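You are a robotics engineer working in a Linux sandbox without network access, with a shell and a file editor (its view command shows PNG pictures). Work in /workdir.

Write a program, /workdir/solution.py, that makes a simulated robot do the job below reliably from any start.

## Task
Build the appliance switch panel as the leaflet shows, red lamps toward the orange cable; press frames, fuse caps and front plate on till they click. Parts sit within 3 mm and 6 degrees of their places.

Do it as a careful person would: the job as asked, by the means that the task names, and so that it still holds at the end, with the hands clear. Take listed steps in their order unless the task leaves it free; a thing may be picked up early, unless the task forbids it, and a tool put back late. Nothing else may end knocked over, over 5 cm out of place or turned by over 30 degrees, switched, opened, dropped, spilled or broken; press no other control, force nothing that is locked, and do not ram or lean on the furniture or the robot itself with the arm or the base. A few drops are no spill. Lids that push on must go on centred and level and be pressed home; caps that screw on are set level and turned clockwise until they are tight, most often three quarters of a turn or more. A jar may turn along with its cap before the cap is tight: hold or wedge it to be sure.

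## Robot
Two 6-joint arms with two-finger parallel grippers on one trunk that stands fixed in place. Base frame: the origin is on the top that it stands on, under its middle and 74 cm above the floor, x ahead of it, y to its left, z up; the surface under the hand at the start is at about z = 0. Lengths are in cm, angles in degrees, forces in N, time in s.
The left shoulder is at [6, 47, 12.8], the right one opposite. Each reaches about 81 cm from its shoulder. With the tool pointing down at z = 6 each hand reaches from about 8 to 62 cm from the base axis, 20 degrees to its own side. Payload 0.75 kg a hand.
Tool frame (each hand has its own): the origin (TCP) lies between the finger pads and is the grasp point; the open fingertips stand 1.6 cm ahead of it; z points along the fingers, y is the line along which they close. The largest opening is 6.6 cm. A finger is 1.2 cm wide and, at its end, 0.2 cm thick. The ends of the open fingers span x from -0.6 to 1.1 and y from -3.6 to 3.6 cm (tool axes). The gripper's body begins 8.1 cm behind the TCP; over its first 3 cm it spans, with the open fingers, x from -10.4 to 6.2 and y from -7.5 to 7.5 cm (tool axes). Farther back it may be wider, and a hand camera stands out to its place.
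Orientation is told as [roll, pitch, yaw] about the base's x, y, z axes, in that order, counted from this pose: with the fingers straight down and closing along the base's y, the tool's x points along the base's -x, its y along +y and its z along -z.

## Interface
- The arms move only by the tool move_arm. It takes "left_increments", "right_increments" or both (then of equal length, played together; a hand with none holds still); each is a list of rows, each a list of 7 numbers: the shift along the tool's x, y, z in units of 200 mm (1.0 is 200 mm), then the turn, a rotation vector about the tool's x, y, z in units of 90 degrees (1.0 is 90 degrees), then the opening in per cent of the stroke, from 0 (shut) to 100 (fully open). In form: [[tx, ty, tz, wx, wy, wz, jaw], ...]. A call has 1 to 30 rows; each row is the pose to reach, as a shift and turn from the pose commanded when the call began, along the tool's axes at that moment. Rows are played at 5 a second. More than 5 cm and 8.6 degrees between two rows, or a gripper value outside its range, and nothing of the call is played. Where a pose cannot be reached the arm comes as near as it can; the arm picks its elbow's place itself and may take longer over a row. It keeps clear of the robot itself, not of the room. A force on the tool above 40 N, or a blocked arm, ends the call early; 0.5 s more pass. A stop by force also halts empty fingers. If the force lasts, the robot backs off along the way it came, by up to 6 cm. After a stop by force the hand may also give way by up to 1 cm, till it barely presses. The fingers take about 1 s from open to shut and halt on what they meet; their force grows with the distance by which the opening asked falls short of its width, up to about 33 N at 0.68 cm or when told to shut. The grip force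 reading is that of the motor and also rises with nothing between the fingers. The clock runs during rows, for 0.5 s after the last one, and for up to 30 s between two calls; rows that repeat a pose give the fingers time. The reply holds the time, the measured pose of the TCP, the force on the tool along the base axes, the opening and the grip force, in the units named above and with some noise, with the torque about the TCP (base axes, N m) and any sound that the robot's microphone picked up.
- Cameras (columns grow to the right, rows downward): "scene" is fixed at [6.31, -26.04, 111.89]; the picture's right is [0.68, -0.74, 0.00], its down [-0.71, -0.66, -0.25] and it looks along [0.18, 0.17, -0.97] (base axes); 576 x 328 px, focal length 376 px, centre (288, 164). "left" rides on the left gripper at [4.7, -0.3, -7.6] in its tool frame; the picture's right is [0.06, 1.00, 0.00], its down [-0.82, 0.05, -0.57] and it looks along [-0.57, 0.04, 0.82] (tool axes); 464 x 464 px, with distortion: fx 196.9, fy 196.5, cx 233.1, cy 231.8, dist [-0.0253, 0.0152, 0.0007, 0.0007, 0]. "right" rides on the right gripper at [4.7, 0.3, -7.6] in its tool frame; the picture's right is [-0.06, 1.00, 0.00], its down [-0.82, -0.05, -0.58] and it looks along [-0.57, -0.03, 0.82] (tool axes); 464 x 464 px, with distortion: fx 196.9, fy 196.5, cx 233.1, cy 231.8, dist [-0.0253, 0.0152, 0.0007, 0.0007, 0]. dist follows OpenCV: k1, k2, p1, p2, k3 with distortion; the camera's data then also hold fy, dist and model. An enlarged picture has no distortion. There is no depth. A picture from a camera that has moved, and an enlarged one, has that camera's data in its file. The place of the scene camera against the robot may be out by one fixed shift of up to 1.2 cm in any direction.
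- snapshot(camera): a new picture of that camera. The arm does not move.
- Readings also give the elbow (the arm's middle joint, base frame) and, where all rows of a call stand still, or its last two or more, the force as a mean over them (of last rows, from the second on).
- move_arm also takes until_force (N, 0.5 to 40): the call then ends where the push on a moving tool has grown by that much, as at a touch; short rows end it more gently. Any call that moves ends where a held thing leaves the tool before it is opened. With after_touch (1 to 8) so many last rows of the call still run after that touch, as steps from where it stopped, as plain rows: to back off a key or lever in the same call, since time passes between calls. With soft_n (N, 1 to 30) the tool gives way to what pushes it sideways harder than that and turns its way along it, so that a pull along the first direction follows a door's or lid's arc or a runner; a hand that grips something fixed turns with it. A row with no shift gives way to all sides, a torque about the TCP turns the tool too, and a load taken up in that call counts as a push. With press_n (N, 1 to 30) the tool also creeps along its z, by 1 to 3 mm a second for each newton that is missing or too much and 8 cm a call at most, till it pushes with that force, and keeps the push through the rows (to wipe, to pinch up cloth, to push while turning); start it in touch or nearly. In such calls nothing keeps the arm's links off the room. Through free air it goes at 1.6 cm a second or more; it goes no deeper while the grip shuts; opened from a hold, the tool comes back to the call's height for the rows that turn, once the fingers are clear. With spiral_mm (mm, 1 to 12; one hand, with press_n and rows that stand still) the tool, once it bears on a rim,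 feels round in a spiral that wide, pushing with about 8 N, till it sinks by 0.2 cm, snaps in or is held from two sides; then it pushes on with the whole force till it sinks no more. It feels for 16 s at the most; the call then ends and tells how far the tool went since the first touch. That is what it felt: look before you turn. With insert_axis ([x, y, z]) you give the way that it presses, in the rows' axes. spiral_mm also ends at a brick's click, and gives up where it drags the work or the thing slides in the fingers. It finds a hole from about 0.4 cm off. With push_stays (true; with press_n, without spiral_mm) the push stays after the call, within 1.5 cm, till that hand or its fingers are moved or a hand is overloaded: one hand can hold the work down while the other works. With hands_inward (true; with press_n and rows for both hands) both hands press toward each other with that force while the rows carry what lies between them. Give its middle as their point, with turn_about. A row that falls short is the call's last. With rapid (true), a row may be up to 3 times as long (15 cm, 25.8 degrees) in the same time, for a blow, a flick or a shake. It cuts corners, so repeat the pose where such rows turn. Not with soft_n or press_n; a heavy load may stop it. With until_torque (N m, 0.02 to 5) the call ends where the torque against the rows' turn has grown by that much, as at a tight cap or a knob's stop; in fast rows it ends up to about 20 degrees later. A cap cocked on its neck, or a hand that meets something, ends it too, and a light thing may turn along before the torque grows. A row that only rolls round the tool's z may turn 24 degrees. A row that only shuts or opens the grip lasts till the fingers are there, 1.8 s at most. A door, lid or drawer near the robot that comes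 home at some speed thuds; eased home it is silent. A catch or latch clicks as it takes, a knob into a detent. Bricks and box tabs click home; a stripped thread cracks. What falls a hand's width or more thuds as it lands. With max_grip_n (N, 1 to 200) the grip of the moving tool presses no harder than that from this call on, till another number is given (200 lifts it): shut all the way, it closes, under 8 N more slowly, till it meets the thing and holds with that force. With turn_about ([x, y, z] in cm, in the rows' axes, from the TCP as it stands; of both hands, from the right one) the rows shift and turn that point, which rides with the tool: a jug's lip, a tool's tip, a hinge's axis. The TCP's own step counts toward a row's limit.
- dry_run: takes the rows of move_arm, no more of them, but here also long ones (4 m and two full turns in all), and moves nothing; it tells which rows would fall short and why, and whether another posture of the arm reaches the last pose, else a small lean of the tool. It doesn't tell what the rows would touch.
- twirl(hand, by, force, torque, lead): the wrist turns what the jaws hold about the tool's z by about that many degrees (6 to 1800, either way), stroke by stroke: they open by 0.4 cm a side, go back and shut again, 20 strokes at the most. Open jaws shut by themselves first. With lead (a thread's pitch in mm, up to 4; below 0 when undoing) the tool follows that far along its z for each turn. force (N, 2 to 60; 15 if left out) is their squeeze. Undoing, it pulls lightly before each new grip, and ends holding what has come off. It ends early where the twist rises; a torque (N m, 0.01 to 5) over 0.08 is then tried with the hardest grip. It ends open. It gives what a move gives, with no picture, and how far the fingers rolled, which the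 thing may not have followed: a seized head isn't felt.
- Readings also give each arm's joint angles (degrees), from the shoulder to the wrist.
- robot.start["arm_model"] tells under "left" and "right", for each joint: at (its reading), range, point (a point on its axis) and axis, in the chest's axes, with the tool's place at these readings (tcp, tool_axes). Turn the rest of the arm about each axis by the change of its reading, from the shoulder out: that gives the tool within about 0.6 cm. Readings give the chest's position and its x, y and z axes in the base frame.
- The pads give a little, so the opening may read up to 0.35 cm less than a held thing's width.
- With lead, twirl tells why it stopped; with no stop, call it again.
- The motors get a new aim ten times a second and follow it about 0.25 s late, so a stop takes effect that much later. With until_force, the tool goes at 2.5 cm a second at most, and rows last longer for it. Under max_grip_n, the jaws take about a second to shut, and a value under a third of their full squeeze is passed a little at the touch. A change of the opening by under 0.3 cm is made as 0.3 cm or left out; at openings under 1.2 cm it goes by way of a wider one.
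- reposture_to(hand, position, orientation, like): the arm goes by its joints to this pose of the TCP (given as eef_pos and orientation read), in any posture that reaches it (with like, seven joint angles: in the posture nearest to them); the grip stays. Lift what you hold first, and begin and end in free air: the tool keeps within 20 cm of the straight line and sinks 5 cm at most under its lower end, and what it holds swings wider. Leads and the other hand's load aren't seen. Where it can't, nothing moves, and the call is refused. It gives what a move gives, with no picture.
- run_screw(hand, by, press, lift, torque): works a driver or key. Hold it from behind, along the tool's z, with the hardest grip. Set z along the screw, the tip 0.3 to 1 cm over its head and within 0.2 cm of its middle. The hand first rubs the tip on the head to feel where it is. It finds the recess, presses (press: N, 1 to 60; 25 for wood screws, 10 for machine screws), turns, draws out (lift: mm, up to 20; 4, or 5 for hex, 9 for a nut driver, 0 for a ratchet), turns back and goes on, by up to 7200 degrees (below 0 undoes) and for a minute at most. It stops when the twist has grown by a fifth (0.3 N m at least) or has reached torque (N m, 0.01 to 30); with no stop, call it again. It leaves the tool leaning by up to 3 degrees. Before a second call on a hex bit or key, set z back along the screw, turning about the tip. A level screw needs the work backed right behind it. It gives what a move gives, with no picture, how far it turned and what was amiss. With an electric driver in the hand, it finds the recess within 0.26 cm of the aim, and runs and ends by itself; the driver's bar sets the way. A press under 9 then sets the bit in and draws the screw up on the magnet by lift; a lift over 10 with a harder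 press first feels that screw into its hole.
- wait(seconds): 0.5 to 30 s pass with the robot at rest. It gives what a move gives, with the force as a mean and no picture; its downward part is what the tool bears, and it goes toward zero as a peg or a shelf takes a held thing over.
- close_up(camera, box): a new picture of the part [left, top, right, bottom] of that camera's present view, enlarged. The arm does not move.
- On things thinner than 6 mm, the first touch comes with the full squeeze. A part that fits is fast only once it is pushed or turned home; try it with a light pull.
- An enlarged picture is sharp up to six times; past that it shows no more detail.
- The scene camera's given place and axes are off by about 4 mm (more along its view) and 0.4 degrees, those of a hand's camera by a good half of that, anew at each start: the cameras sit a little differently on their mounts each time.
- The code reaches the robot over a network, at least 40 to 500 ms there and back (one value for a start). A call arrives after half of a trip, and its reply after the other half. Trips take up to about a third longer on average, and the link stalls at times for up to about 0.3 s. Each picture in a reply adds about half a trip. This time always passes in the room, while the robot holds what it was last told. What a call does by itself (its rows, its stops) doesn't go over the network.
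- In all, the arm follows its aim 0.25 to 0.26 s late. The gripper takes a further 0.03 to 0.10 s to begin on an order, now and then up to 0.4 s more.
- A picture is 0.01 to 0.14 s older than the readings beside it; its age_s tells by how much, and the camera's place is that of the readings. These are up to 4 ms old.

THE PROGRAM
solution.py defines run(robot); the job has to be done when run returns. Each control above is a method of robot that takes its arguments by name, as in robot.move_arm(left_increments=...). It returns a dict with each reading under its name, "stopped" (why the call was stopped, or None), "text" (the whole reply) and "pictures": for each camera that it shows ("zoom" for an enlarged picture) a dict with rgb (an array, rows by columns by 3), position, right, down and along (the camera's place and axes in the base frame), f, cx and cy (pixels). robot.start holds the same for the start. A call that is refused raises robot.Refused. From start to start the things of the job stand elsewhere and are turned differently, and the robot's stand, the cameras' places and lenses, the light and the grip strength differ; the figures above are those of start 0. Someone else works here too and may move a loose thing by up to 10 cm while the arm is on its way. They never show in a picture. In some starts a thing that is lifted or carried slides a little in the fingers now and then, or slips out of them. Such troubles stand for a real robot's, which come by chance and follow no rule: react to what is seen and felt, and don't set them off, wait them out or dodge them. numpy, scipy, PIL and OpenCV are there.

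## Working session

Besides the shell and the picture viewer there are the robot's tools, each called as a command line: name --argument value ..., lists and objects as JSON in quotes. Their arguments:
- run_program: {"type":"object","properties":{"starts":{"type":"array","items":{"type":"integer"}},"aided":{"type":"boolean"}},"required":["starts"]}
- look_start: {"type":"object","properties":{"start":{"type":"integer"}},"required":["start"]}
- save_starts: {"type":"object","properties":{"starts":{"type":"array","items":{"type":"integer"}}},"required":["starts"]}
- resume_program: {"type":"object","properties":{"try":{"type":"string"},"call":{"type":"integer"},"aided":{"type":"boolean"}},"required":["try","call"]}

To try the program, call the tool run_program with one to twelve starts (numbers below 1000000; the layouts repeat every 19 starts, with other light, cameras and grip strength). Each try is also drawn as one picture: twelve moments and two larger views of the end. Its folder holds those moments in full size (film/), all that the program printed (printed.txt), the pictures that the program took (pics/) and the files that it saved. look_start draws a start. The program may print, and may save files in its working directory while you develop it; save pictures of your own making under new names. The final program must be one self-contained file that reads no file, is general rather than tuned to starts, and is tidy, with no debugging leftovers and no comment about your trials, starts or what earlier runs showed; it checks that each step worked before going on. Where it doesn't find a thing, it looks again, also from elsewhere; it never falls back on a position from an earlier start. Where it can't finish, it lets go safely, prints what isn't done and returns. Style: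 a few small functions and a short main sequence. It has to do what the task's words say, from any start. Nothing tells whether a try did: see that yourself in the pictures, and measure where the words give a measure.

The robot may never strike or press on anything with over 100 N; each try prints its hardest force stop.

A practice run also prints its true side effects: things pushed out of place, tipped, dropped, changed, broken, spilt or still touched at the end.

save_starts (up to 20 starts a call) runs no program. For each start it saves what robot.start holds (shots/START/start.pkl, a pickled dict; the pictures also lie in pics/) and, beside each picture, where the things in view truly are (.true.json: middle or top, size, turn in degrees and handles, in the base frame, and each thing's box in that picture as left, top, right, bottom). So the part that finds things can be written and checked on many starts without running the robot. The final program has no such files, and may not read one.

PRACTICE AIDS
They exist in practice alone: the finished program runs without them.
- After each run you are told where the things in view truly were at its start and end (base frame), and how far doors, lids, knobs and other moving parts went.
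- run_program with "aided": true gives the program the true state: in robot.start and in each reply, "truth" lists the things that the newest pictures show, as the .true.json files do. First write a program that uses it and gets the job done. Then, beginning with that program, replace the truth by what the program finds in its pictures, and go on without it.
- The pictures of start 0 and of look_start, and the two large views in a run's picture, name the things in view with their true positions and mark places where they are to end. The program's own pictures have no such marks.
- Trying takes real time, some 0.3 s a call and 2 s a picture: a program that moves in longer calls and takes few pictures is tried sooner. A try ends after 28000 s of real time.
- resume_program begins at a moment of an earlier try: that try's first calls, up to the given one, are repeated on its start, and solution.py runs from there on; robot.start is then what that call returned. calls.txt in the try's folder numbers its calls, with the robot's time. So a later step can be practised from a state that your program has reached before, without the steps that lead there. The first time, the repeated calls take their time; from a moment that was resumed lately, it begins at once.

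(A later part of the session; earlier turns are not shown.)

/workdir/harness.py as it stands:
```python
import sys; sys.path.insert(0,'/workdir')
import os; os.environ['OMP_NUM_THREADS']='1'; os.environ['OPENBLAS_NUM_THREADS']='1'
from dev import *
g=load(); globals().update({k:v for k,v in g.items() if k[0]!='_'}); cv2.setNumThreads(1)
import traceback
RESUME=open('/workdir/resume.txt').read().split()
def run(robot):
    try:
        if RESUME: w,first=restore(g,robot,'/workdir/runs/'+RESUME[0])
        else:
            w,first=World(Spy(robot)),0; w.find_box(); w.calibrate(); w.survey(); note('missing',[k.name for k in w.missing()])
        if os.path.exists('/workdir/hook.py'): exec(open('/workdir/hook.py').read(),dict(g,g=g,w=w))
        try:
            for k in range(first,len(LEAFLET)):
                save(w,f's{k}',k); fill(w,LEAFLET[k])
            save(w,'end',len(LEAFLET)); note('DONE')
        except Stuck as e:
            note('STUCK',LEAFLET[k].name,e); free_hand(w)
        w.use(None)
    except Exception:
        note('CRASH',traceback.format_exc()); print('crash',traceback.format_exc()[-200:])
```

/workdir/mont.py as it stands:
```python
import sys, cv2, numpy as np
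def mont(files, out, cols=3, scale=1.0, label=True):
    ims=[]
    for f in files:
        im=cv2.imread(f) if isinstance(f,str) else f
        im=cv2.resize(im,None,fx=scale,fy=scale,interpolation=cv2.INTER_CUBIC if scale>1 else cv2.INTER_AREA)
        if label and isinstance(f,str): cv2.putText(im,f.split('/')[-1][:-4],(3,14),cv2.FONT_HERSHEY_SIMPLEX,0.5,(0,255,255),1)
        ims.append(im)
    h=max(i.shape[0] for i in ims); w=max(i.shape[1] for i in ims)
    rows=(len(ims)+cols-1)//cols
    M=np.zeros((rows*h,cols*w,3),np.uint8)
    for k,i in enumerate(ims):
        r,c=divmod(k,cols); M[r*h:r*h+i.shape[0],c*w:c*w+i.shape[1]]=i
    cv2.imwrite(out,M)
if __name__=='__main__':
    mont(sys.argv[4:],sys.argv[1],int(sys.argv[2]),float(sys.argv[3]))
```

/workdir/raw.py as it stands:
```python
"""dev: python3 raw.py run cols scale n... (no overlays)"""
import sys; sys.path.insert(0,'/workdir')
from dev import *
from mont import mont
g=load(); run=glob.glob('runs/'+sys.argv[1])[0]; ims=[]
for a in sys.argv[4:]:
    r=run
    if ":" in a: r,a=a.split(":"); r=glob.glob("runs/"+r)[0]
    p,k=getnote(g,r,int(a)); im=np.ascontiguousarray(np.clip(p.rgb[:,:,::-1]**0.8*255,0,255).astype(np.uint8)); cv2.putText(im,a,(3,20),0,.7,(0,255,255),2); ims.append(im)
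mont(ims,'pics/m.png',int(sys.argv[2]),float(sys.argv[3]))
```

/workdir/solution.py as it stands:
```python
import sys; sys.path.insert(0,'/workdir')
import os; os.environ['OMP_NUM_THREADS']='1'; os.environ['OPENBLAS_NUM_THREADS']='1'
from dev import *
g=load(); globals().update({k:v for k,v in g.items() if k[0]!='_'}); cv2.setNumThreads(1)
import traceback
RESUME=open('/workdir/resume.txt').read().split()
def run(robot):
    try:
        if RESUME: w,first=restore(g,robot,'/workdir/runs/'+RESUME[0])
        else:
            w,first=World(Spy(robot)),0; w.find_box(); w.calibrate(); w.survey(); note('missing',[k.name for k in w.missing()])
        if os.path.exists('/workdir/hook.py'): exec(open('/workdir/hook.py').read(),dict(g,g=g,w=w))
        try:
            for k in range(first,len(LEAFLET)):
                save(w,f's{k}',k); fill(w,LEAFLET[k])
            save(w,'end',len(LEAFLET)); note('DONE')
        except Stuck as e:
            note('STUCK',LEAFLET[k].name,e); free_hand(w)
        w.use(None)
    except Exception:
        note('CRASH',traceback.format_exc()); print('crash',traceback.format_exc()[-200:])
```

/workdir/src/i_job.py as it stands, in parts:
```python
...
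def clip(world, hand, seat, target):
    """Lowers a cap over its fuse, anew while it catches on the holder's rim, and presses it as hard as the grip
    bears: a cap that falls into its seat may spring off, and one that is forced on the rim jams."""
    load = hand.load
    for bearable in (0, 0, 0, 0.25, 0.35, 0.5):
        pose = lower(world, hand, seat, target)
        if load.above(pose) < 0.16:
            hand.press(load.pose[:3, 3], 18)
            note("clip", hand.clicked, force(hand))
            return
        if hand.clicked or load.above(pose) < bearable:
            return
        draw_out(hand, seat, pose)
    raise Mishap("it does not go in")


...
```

```bash
cd /workdir; grep -n "MISHAP\|PLAN\|recognise frame\|held\|STUCK\|scan" runs/061_start129/log.txt | head -60 | cut -c1-200; cat src/b_models.py
```

```text
24:scan [39 39  2] #0
25:recognise frame [45.09 27.01  2.56] 0 0 0.87 0.87 #1
26:recognise frame [36.27 27.03  2.6 ] 0 0 0.85 0.85 #2
29:scan [19 39  2] #5
37:scan [19 13  2] #13
45:scan [39 13  2] #21
47:scan [ 39 -39   2] #23
52:scan [ 19 -39   2] #28
57:scan [ 19 -13   2] #33
67:PLAN frame at x 3, y 0 in the box [36.27 27.03  2.6 ] left 0 5.7 0.0 0.85 True [3. 0. 0.]
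68:recognise frame [36.37 27.17  2.44] 0 0 0.83 0.83 #41
69:recognise frame [36.37 27.19  2.47] 0 0 0.79 0.79 #42
71:held 0.68 [ 0.04  0.01 -0.   -0.07 -0.01 -0.01] 0.68 [ 0.04  0.01 -0.   -0.07 -0.01 -0.01]  #43
72:held 0.82 [-0.    0.   -0.01 -0.07 -0.11 -0.02] 0.82 [-0.    0.   -0.01 -0.07 -0.11 -0.02]  #44
73:  [91] move_arm  139.5 | stopped in row 15 (left hand): the held thing left the tool; the commanded pose is now the measured one
74:MISHAP it slipped out of the fingers
75:scan [35.96  6.01  2.  ] #45
76:scan [39 13  2] #46
77:scan [26  2  2] #47
78:scan [26 -2  2] #48
79:scan [19 13  2] #49
80:scan [ 39 -13   2] #50
81:scan [29 26  2] #51
82:scan [47 26  2] #52
83:scan [ 19 -13   2] #53
84:scan [10 24  2] #54
85:scan [ 29 -26   2] #55
86:recognise frame [ 40.36 -26.94   5.88] 0 0 0.28 0.28 #56
87:scan [39 39  2] #57
88:scan [ 47 -26   2] #58
89:recognise frame [ 46.54 -26.98   5.87] 0 0 0.19 0.19 #59
90:scan [19 39  2] #60
91:scan [ 10 -24   2] #61
92:scan [ 39 -39   2] #62
93:scan [ 19 -39   2] #63
94:scan [30 58  2] #64
95:scan [ 30 -58   2] #65
96:PLAN frame at x 3, y 0 in the box [45.09 27.01  2.56] left 0 5.7 0.0 0.8 True [3. 0. 0.]
97:recognise frame [45.17 27.17  2.5 ] 0 0 0.85 0.85 #66
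98:recognise frame [45.2  27.18  2.48] 0 0 0.81 0.81 #67
100:held 0.73 [ 0.03  0.02 -0.   -0.14 -0.15  0.07] 0.73 [ 0.03  0.02 -0.   -0.14 -0.15  0.07]  #68
101:held 0.81 [-0.   -0.   -0.01 -0.04 -0.34  0.01] 0.81 [-0.   -0.   -0.01 -0.04 -0.34  0.01]  #69
102:held 0.74 [-0.    0.    0.01 -0.13 -0.03 -0.02] 0.74 [-0.    0.    0.01 -0.13 -0.03 -0.02]  #70
109:held 0.59 [-0.   -0.01 -0.24 -0.39 -2.66 -0.3 ] 0.59 [-0.   -0.01 -0.24 -0.39 -2.66 -0.3 ]  #73
111:held 0.56 [-0.01  0.02  0.04 -0.37 -0.71  0.24] 0.56 [-0.01  0.02  0.04 -0.37 -0.71  0.24]  #74
118:held 0.33 [-0.    0.   -0.53  0.03 -2.02 -0.06] 0.5 [-0.08  0.17 -0.26 -0.22 -5.77 -0.76] LOOSE #77
120:held 0.52 [ 0.    0.01 -0.01 -0.09 -0.18 -0.03] 0.52 [ 0.    0.01 -0.01 -0.09 -0.18 -0.03]  #78
127:held 0.52 [-0.    0.05 -0.03 -0.09  0.39  0.15] 0.52 [-0.    0.05 -0.03 -0.09  0.39  0.15]  #81
129:MISHAP it does not go in
130:held 0.44 [-0.    0.02 -0.05  0.07 -1.12 -0.21] 0.44 [-0.    0.02 -0.05  0.07 -1.12 -0.21]  #82
132:scan [35.96  6.01  2.  ] #83
133:scan [39 13  2] #84
134:scan [26  2  2] #85
135:scan [26 -2  2] #86
136:scan [19 13  2] #87
137:scan [ 39 -13   2] #88
138:scan [29 26  2] #89
139:scan [47 26  2] #90
140:scan [ 19 -13   2] #91
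141:scan [10 24  2] #92
# ---------------------------------------------------------------- the parts

# darkest and brightest shade, log of red and of blue over green, and how far the hue may stray
PAINTS = dict(any=(.15, .75, 0, 0, 1), white=(.75, .95, 0, 0, .07), black=(.002, .24, 0, .04, .15),
              grey=(.35, .62, -.03, .06, .07), steel=(.25, .8, -.01, .04, .08), brass=(.25, .9, .17, -.5, .1),
              brown=(.1, .24, .27, -.22, .08), wood=(.3, .7, .15, -.27, .08), yellow=(.35, .8, .18, -1.1, .12),
              red=(.15, .5, 1.5, -.15, .25), green=(.12, .55, -.65, -.48, .12), blue=(.12, .55, -.45, .65, .12),
              orange=(.15, .6, .7, -.7, .15), dark=(.002, .18, 0, 0, 3), finger=(0, .1, 0, 0, .2))
SLOTS = (3.81, 1.27, -1.27, -3.81)


def windows(width):
    return [(y - width / 2, y + width / 2) for y in SLOTS[::-1]]


def module(paint, top):
    return [block(3.95, 2.16, (0, 2.15), "black"), block(5, 2.47, (2.15, 2.42), "white"),
            block(3.17, 2, (2.42, top), paint)]


def switch(paint):
    rocker = [(x, y, z) for y in (-.88, .88) for x, z in ((-1.58, 3.4), (.7, 3.4), (-1.58, 3.48), (.7, 3.63))]
    return module(paint, 3.48) + [block((.87, 1.41), 1.22, (3.48, 3.68), "red"), Solid(rocker, paint)]


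BOX = ([block((-9.48, 11.47), 20.96, (-5.45, -3.7), "brown"), block(13.8, 10.8, (-3.7, -3.19), "white")] +
       grid(14.62, 14.61, (-3.7, 0), [(-6.9, 6.9)], [(-5.4, 5.4)], "white") +
       [rod([(.245, 0), (.245, .62), (.12, .92)], "brass", x, y, 12) for x in (-3, 3) for y in (-6.05, 6.05)] +
       [block((9, 10.4), .9, (-3.7, -1.5), "orange")])
CABLE = (9.7, 0, -1.7)
RIM = [(x, y, 0) for x in (-6, -4.5, -1, 1, 4.5, 6) for y in (-6.3, 6.3)]
FRAME = grid(5.7, 11.5, (0, .6), [(-2.06, 2.06)], windows(2.32), "grey") + [
    block(x, sorted((end * y0, end * y1)), (0, .6), "grey") for end in (-1, 1)
    for x, y0, y1 in ((5.7, 6.37, 6.7), ((-2.85, -.31), 5.75, 6.37), ((.31, 2.85), 5.75, 6.37))]
HOLDER = module("white", 3.63) + [rod([(.53, 3.63), (.53, 4.08)], "brass"), rod([(.37, 4), (.37, 4.085)], "black")]
FERRULE = [(.268, 0), (.318, .05), (.318, .465), (.296, .49)]
FUSE = [rod(FERRULE, "steel", sides=16), rod([(.296, .49), (.296, 2.05)], "dark", sides=16),
        rod([(r, 2.54 - z) for r, z in FERRULE], "steel", sides=16)]
RACKED_FUSE = [rod([(.39, 1.19), (.39, 1.2)], "dark"), rod([(.296, 1.2), (.296, 2.05)], "dark"), FUSE[2]]
CAP = [rod([(.815, 0), (.805, 1.6), (.73, 1.7)], "black")]
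PLATE = (grid(14.6, 14.6, (1, 1.3), [(-4.7, -1.3), (1.3, 4.7)], windows(2.2), "steel") +
         grid(14.6, 14.6, (0, 1), [(-7.1, 7.1)], [(-7.1, 7.1)], "steel"))


def fingers(opening):
    """The front part of both fingers in the tool's frame."""
    return [Solid([(x, side * (opening / 2 + y), z) for x, y, z in
                   [(x, y, 1.6) for x in (-.256, .819) for y in (0, .02)] +
                   [(x, y, -2.5) for x in (-1.674, 1.62) for y in (.427, 1.871)]], "finger") for side in (-1, 1)]


def knuckles(opening):
    """What the gripper hides of a hand's picture behind its fingers."""
    return [Solid([(x, side * (opening / 2 + y), z) for low, inner, z in ((-1.67, .43, -2.5), (-2.9, .77, -6))
                   for x in (low, 1.7) for y in (inner, 9)], "finger") for side in (-1, 1)]


TIP = np.array([0.27, 0, 1.6])
```

```bash
cd /workdir; sed -n 420,475p runs/061_start137/log.txt | cut -c1-220; tail -c 1500 runs/061_start137/printed.txt; ls runs/061_start137/film; cat dev.py
```

```text
panel [np.float64(0.62), np.float64(0.62)] 1972 [-0.04  0.01  0.04  0.09 -0.02  0.05] #205
saved s17 at call 665 t 912.8 cpu 98
PLAN cap at x -3, y -3.81 in the box [ 27.95 -24.98   2.05] right -12 1.56 0.0 1.36 True [-3.   -3.81  2.08]
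recognise cap [ 28.44 -24.7    2.  ] 0 2 0.68 0.68 #206
recognise cap [ 28.51 -24.81   1.86] 0 0 0.72 0.72 #207
shut 1.5 [0.01 0.03 0.04]
held 0.35 [ 0.    0.04 -0.    0.01  0.    0.01] 0.35 [ 0.    0.04 -0.    0.01  0.    0.01]  #208
held 0.37 [ 0.   -0.01 -0.06  0.07  0.   -0.02] 0.37 [ 0.   -0.01 -0.06  0.07  0.   -0.02]  #209
stress 0.12
held 0.35 [ 0.   -0.01  0.    0.16  0.   -0.03] 0.35 [ 0.   -0.01  0.    0.16  0.   -0.03]  #210
panel [np.float64(0.64), np.float64(0.64)] 1330 [-0.04  0.07 -0.02 -0.07  0.06 -0.02] #211
over [ 0.03  0.06  1.73  0.14 -0.5   0.29] [2.3 6.4 0.1]
peck [-0.05  0.    0.72] [-1.6 -4.8 -0.8]
down [0.1  0.11 0.17] [3.  8.2 3. ]
held 0.41 [ 0.    0.   -0.    0.07  0.   -0.03] 0.41 [ 0.    0.   -0.    0.07  0.   -0.03]  #212
panel [np.float64(0.61), np.float64(0.61)] 1535 [ 0.   -0.05 -0.04  0.06 -0.09 -0.04] #213
over [-0.    0.    1.64 -0.25 -0.14  0.04] [ 1.8  3.7 -0.3]
peck [0.06 0.15 0.8 ] [-1.3 -1.5  1.6]
down [0.06 0.02 0.1 ] [4.1 7.7 0.8]
   press 6 [31.68  2.09  8.82] [1.5 2.9 8. ] False
   press 9 [31.69  2.08  8.79] [ 1.4  1.  12.2] False
   press 12 [31.69  2.08  8.78] [ 2.7  5.9 17.9] False
   press 15 [31.68  2.08  8.79] [-1.3 -1.5 17.4] False
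   press 18 [31.67  2.08  8.78] [ 1.1  0.1 21. ] False
clip False [-1.  -2.5 -0.4]
  [704] move_arm  962.7 | heard: snap
panel [np.float64(0.63), np.float64(0.63)] 1698 [-0.   -0.02  0.   -0.05 -0.01  0.05] #214
saved s18 at call 708 t 965.9 cpu 102
PLAN plate at x 0, y 0 in the box [ 45.81 -27.82   3.81] right -24 2.6 0.0 3.34 True [0. 0. 0.]
recognise plate [ 46.18 -27.96   3.82] 0 0 0.66 0.66 #215
recognise plate [ 46.17 -27.97   3.79] 0 0 0.71 0.71 #216
shut 2.53 [-0.02 -0.04  0.06]
held 0.74 [ 0.01  0.05 -0.01  0.15  0.03 -0.2 ] 0.74 [ 0.01  0.05 -0.01  0.15  0.03 -0.2 ]  #217
held 0.76 [ 0.    0.01 -0.03  0.1  -0.28 -0.01] 0.76 [ 0.    0.01 -0.03  0.1  -0.28 -0.01]  #218
held 0.83 [ 0.   -0.01  0.   -0.03  0.05  0.06] 0.83 [ 0.   -0.01  0.   -0.03  0.05  0.06]  #219
panel [np.float64(0.51), np.float64(0.5)] 780 [ 0.09 -0.1   0.03  0.06 -0.22 -0.27] #220
over [-0.03  0.01  2.99 -0.09  0.05  0.06] [ 4.   6.4 -0.4]
held 0.86 [ 0.    0.   -0.    0.07 -0.04  0.01] 0.86 [ 0.    0.   -0.    0.07 -0.04  0.01]  #221
panel [np.float64(0.39), np.float64(0.28)] 1195 [-0.   -0.01  0.   -0.02  0.02 -0.  ] #222
over [-0.02 -0.09  1.79 -0.83  0.07  0.06] [-0.5  0.3 -4. ]
cover [0.05 0.12 1.54 0.58 0.2  0.13] [ 5.7 10.6 -1.1]
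panel [np.float64(0.58), np.float64(0.59)] 865 [-0.02 -0.05  0.06 -0.04  0.05 -0.14] #223
seated plate 0.77 [ 0.01  0.04 -0.05  0.28 -0.3   0.37] 0.75 [ 0.02  0.05 -0.05  0.27 -0.18  0.37]  #224
   truth [34.72  5.72  7.47] []
touch [ 0.   -0.01  0.02] [-3.2 -4.2  1.9]
   press 6 [34.71  5.71  8.11] [ 0.2 -0.2  9.2] False
   press 9 [34.71  5.74  8.11] [ 1.2  2.6 13.2] False
   press 12 [34.7   5.72  8.1 ] [-1.7 -3.3 14.6] False
   press 15 [34.69  5.71  8.09] [ 0.4  0.9 18.9] False
   press 18 [34.68  5.71  8.09] [ 0.5  1.3 21.2] False
  [760] move_arm  1033.0 | heard: snap
   press 21 [34.69  5.73  7.99] [-1.9 -1.9 20.9] True
click True [0.06 0.09 0.1 ]
panel [np.float64(0.61), np.float64(0.63)] 910 [ 0.01  0.01  0.02 -0.06  0.03  0.19] #225
saved end at call 763 t 1035.4 cpu 112
DONE
00_0s.png
01_45s.png
02_83s.png
03_123s.png
04_175s.png
05_255s.png
06_328s.png
07_454s.png
08_624s.png
09_768s.png
10_898s.png
11_1041s.png
import sys, glob, json, pickle, time
import cv2, numpy as np
np.set_printoptions(precision=2,suppress=True,linewidth=200)
def load(parts=None):
    import types
    m=sys.modules['sol']=types.ModuleType('sol'); g=m.__dict__; g.update(angle=lambda a,b:np.degrees(np.arccos(np.clip(np.dot(a,b)/np.linalg.norm(a)/np.linalg.norm(b),-1,1))),note=note,force=force,truth=truth,raw=raw)
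    for f in sorted(glob.glob('/workdir/src/*.py')):
        if parts and f.split('/')[-1][0] not in parts: continue
        exec(compile(open(f).read(),f,'exec'),g)
    return g
def shot(path):
    j=json.load(open(path[:-4]+'.json')); j['rgb']=cv2.imread(path)[:,:,::-1].copy()
    return j
def campose(j):
    M=np.eye(4); R=np.array([j['right'],j['down'],j['along']]).T
    u,_,vt=np.linalg.svd(R); M[:3,:3]=u@vt; M[:3,3]=j['position']; return M
def draw(g,pic,items,others=(),scale=1,step=5):
    im=np.ascontiguousarray(np.clip(pic.rgb[:,:,::-1]*255,0,255).astype(np.uint8))
    if scale!=1: im=cv2.resize(im,None,fx=scale,fy=scale,interpolation=cv2.INTER_CUBIC)
    for shape,pose in items:
        e=g['outline'](pic,shape,pose,others,step)
        if not len(e[0]): continue
        px,ac,found,w=g['matches'](pic,pose,e,2)
        for p,f,ww in zip(px,found,w):
            c=(0,255,0) if abs(f)<1.3 and ww>0.1 else (0,0,255)
            cv2.circle(im,tuple(np.rint((p*scale-0.5)*16).astype(int).tolist()),16,c,-1,cv2.LINE_AA,4)
    return im

NOTES=[]
def note(*a,**k):
    """dev log: text to log.txt, pictures to notes/"""
    import os
    txt=' '.join(str(np.round(x,2)) if isinstance(x,(np.ndarray,np.floating,float)) else str(x) for x in a)
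    if 'picture' in k:
        p=k.pop('picture'); os.makedirs('notes',exist_ok=True); n=len(os.listdir('notes'))
        k.update(jpg=cv2.imencode('.png',np.clip(p.rgb*255+.5,0,255).astype(np.uint8))[1],f=p.f,cx=p.centre[0],cy=p.centre[1],pose=p.pose,text=txt)
        pickle.dump(k,open(f'notes/{n:03d}.pkl','wb')); txt+=f' #{n}'
    open('log.txt','a').write(txt+'\n')
def getnote(g,run,n):
    k=pickle.load(open(f'{run}/notes/{n:03d}.pkl','rb')); k['rgb']=cv2.imdecode(k['jpg'],1)
    return g['Picture'](k,k['pose']),k

def raw(hand,r): open('raw.txt','a').write(json.dumps([hand.name,list(hand.aim),list(hand.joints),r.get(hand.name+'_mean force',r[hand.name+'_contact_force']),r[hand.name+'_wrist_torque']])+'\n')
def force(hand): return np.array(hand.robot.last[hand.name+'_contact_force'])
def truth(hand,point,r=3):
    T=hand.robot.truth or []; out=[]
    for t in T:
        at=t.get('centre',t.get('middle',t.get('top')))
        if at is not None and np.linalg.norm(np.array(at)-point)<r: out.append((t["name"][:11],at,t.get("yaw"),t.get("tilt")))
    return out
class Spy:
    """dev: counts calls and keeps the last reply"""
    def __init__(s,robot,n=0): s.robot=robot; s.n=n; s.start=robot.start; s.Refused=robot.Refused; s.last=None; s.truth=None
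    def __getattr__(s,name):
        f=getattr(s.robot,name)
        def call(**k):
            r=f(**k); s.n+=1; s.truth=r.get('truth',s.truth)
            if name!='close_up':
                s.last=r; open('all.txt','a').write(json.dumps([s.n,name,{a:(b[-1] if a.endswith('ments') else b) for a,b in k.items()},r['text']])+'\n')
                if r.get('stopped') or 'heard' in r['text'] or 'press_n' in k or 'reach' in r['text'] or name=='reposture_to' and 0: note(f'  [{s.n}]',name,'spiral' if 'press_n' in k else '',r['time'],'|',' / '.join(l for l in r['text'].split('\n') if not l.startswith(('left_','right_','chest','time','left joints','right joints')))[:260])
            return r
        return call
class _P(pickle.Pickler):
    def persistent_id(s,o):
        if isinstance(o,Spy): return ('robot',)
        if type(o).__name__=='Kind': return ('kind',o.name)
def save(w,name,extra=None):
    spy=w.hands[0].robot
    _P(open(name+'.pkl','wb')).dump((spy.n,w,extra)); note('saved',name,'at call',spy.n,'t',spy.last and spy.last['time'],'cpu',round(time.process_time()))
def restore(g,robot,path):
    spy=Spy(robot)
    class U(pickle.Unpickler):
        def persistent_load(s,p): return spy if p[0]=='robot' else g['KINDS'][p[1]]
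    spy.n,w,extra=U(open(path,'rb')).load(); spy.last=robot.start
    return w,extra
```

```bash
cd /workdir; python3 raw.py 061_start129 2 0.8 45 46 47 48
```

```text
(no output)
```

View /workdir/pics/m.png

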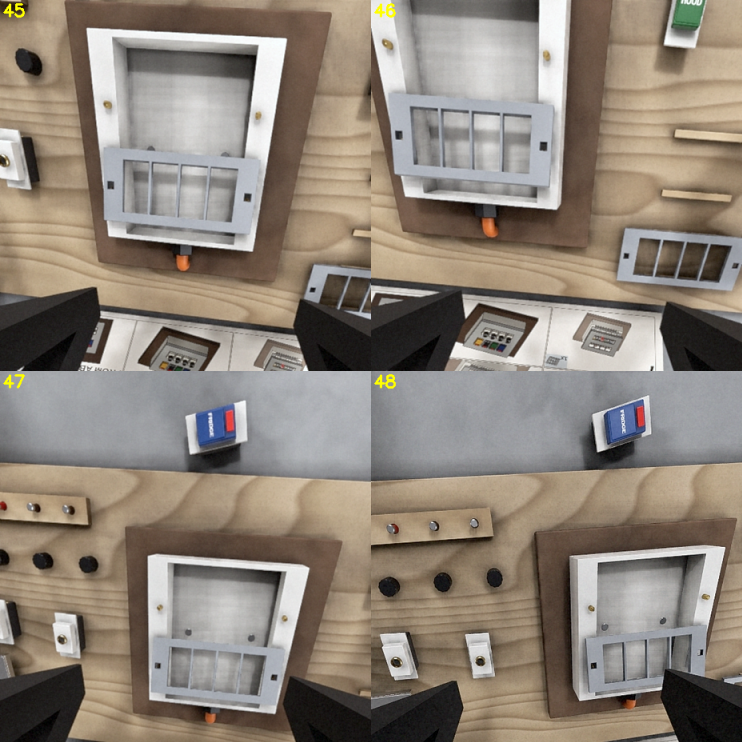

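```bash
cd /workdir; for d in runs/0[2-6]*_start*; do if [ -f $d/log.txt ] && grep -q "slipped out" $d/log.txt; then echo "$d $(grep -B30 -m1 'slipped out' $d/log.txt | grep PLAN | tail -1 | cut -c1-70) | $(grep -A1 -m1 'slipped out' $d/log.txt | tail -1 | cut -c1-40) | $(grep -c 'slipped out' $d/log.txt) | $(grep -o 'DONE\|STUCK.*\|CRASH' $d/log.txt | head -1 | cut -c1-40)"; fi; done; ls -d runs/0[2-6]*_start* | wc -l
```

```text
runs/026_start13 PLAN frame at x 3, y 0 in the box [36.62 21.72  2.3 ] left 6 5.7 1.15  | scan [37.34 19.36  2.  ] #35 | 2 | 
runs/030_start51 PLAN plate at x 0, y 0 in the box [ 45.25 -32.73   3.87] right -18 2.6 | scan [33.73 -0.92  2.  ] #204 | 1 | STUCK plate at x 0, y 0 in the box no pa
runs/043_start87 PLAN plate at x 0, y 0 in the box [ 44.92 -42.23   4.11] right 18 2.6  | scan [ 42.52 -24.69   2.  ] #221 | 1 | DONE
runs/044_start93 PLAN yellow switch at x 3, y -3.81 in the box [15.59 -2.7   1.15] left | scan [14.91 -1.29  2.  ] #87 | 1 | DONE
runs/052_start120 PLAN yellow switch at x 3, y -3.81 in the box [14.76  7.94  1.44] left | scan [12.6   8.98  2.  ] #84 | 2 | STUCK yellow switch at x 3, y -3.81 in t
runs/061_start129 PLAN frame at x 3, y 0 in the box [36.27 27.03  2.6 ] left 0 5.7 0.0 0 | scan [35.96  6.01  2.  ] #45 | 1 | STUCK frame at x 3, y 0 in the box no pa
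170
```

```bash
cd /workdir; sed -i 's/hand.press(load.pose\[:3, 3\], 18)/hand.press(load.pose[:3, 3], 15)/' src/i_job.py; grep -n "hand.press" src/i_job.py; : > resume.txt; ls hook.py; cp harness.py solution.py
```

```text
184:            hand.press(load.pose[:3, 3], 15)
240:    hand.press(corner, 42)
ls: cannot access 'hook.py': No such file or directory
```

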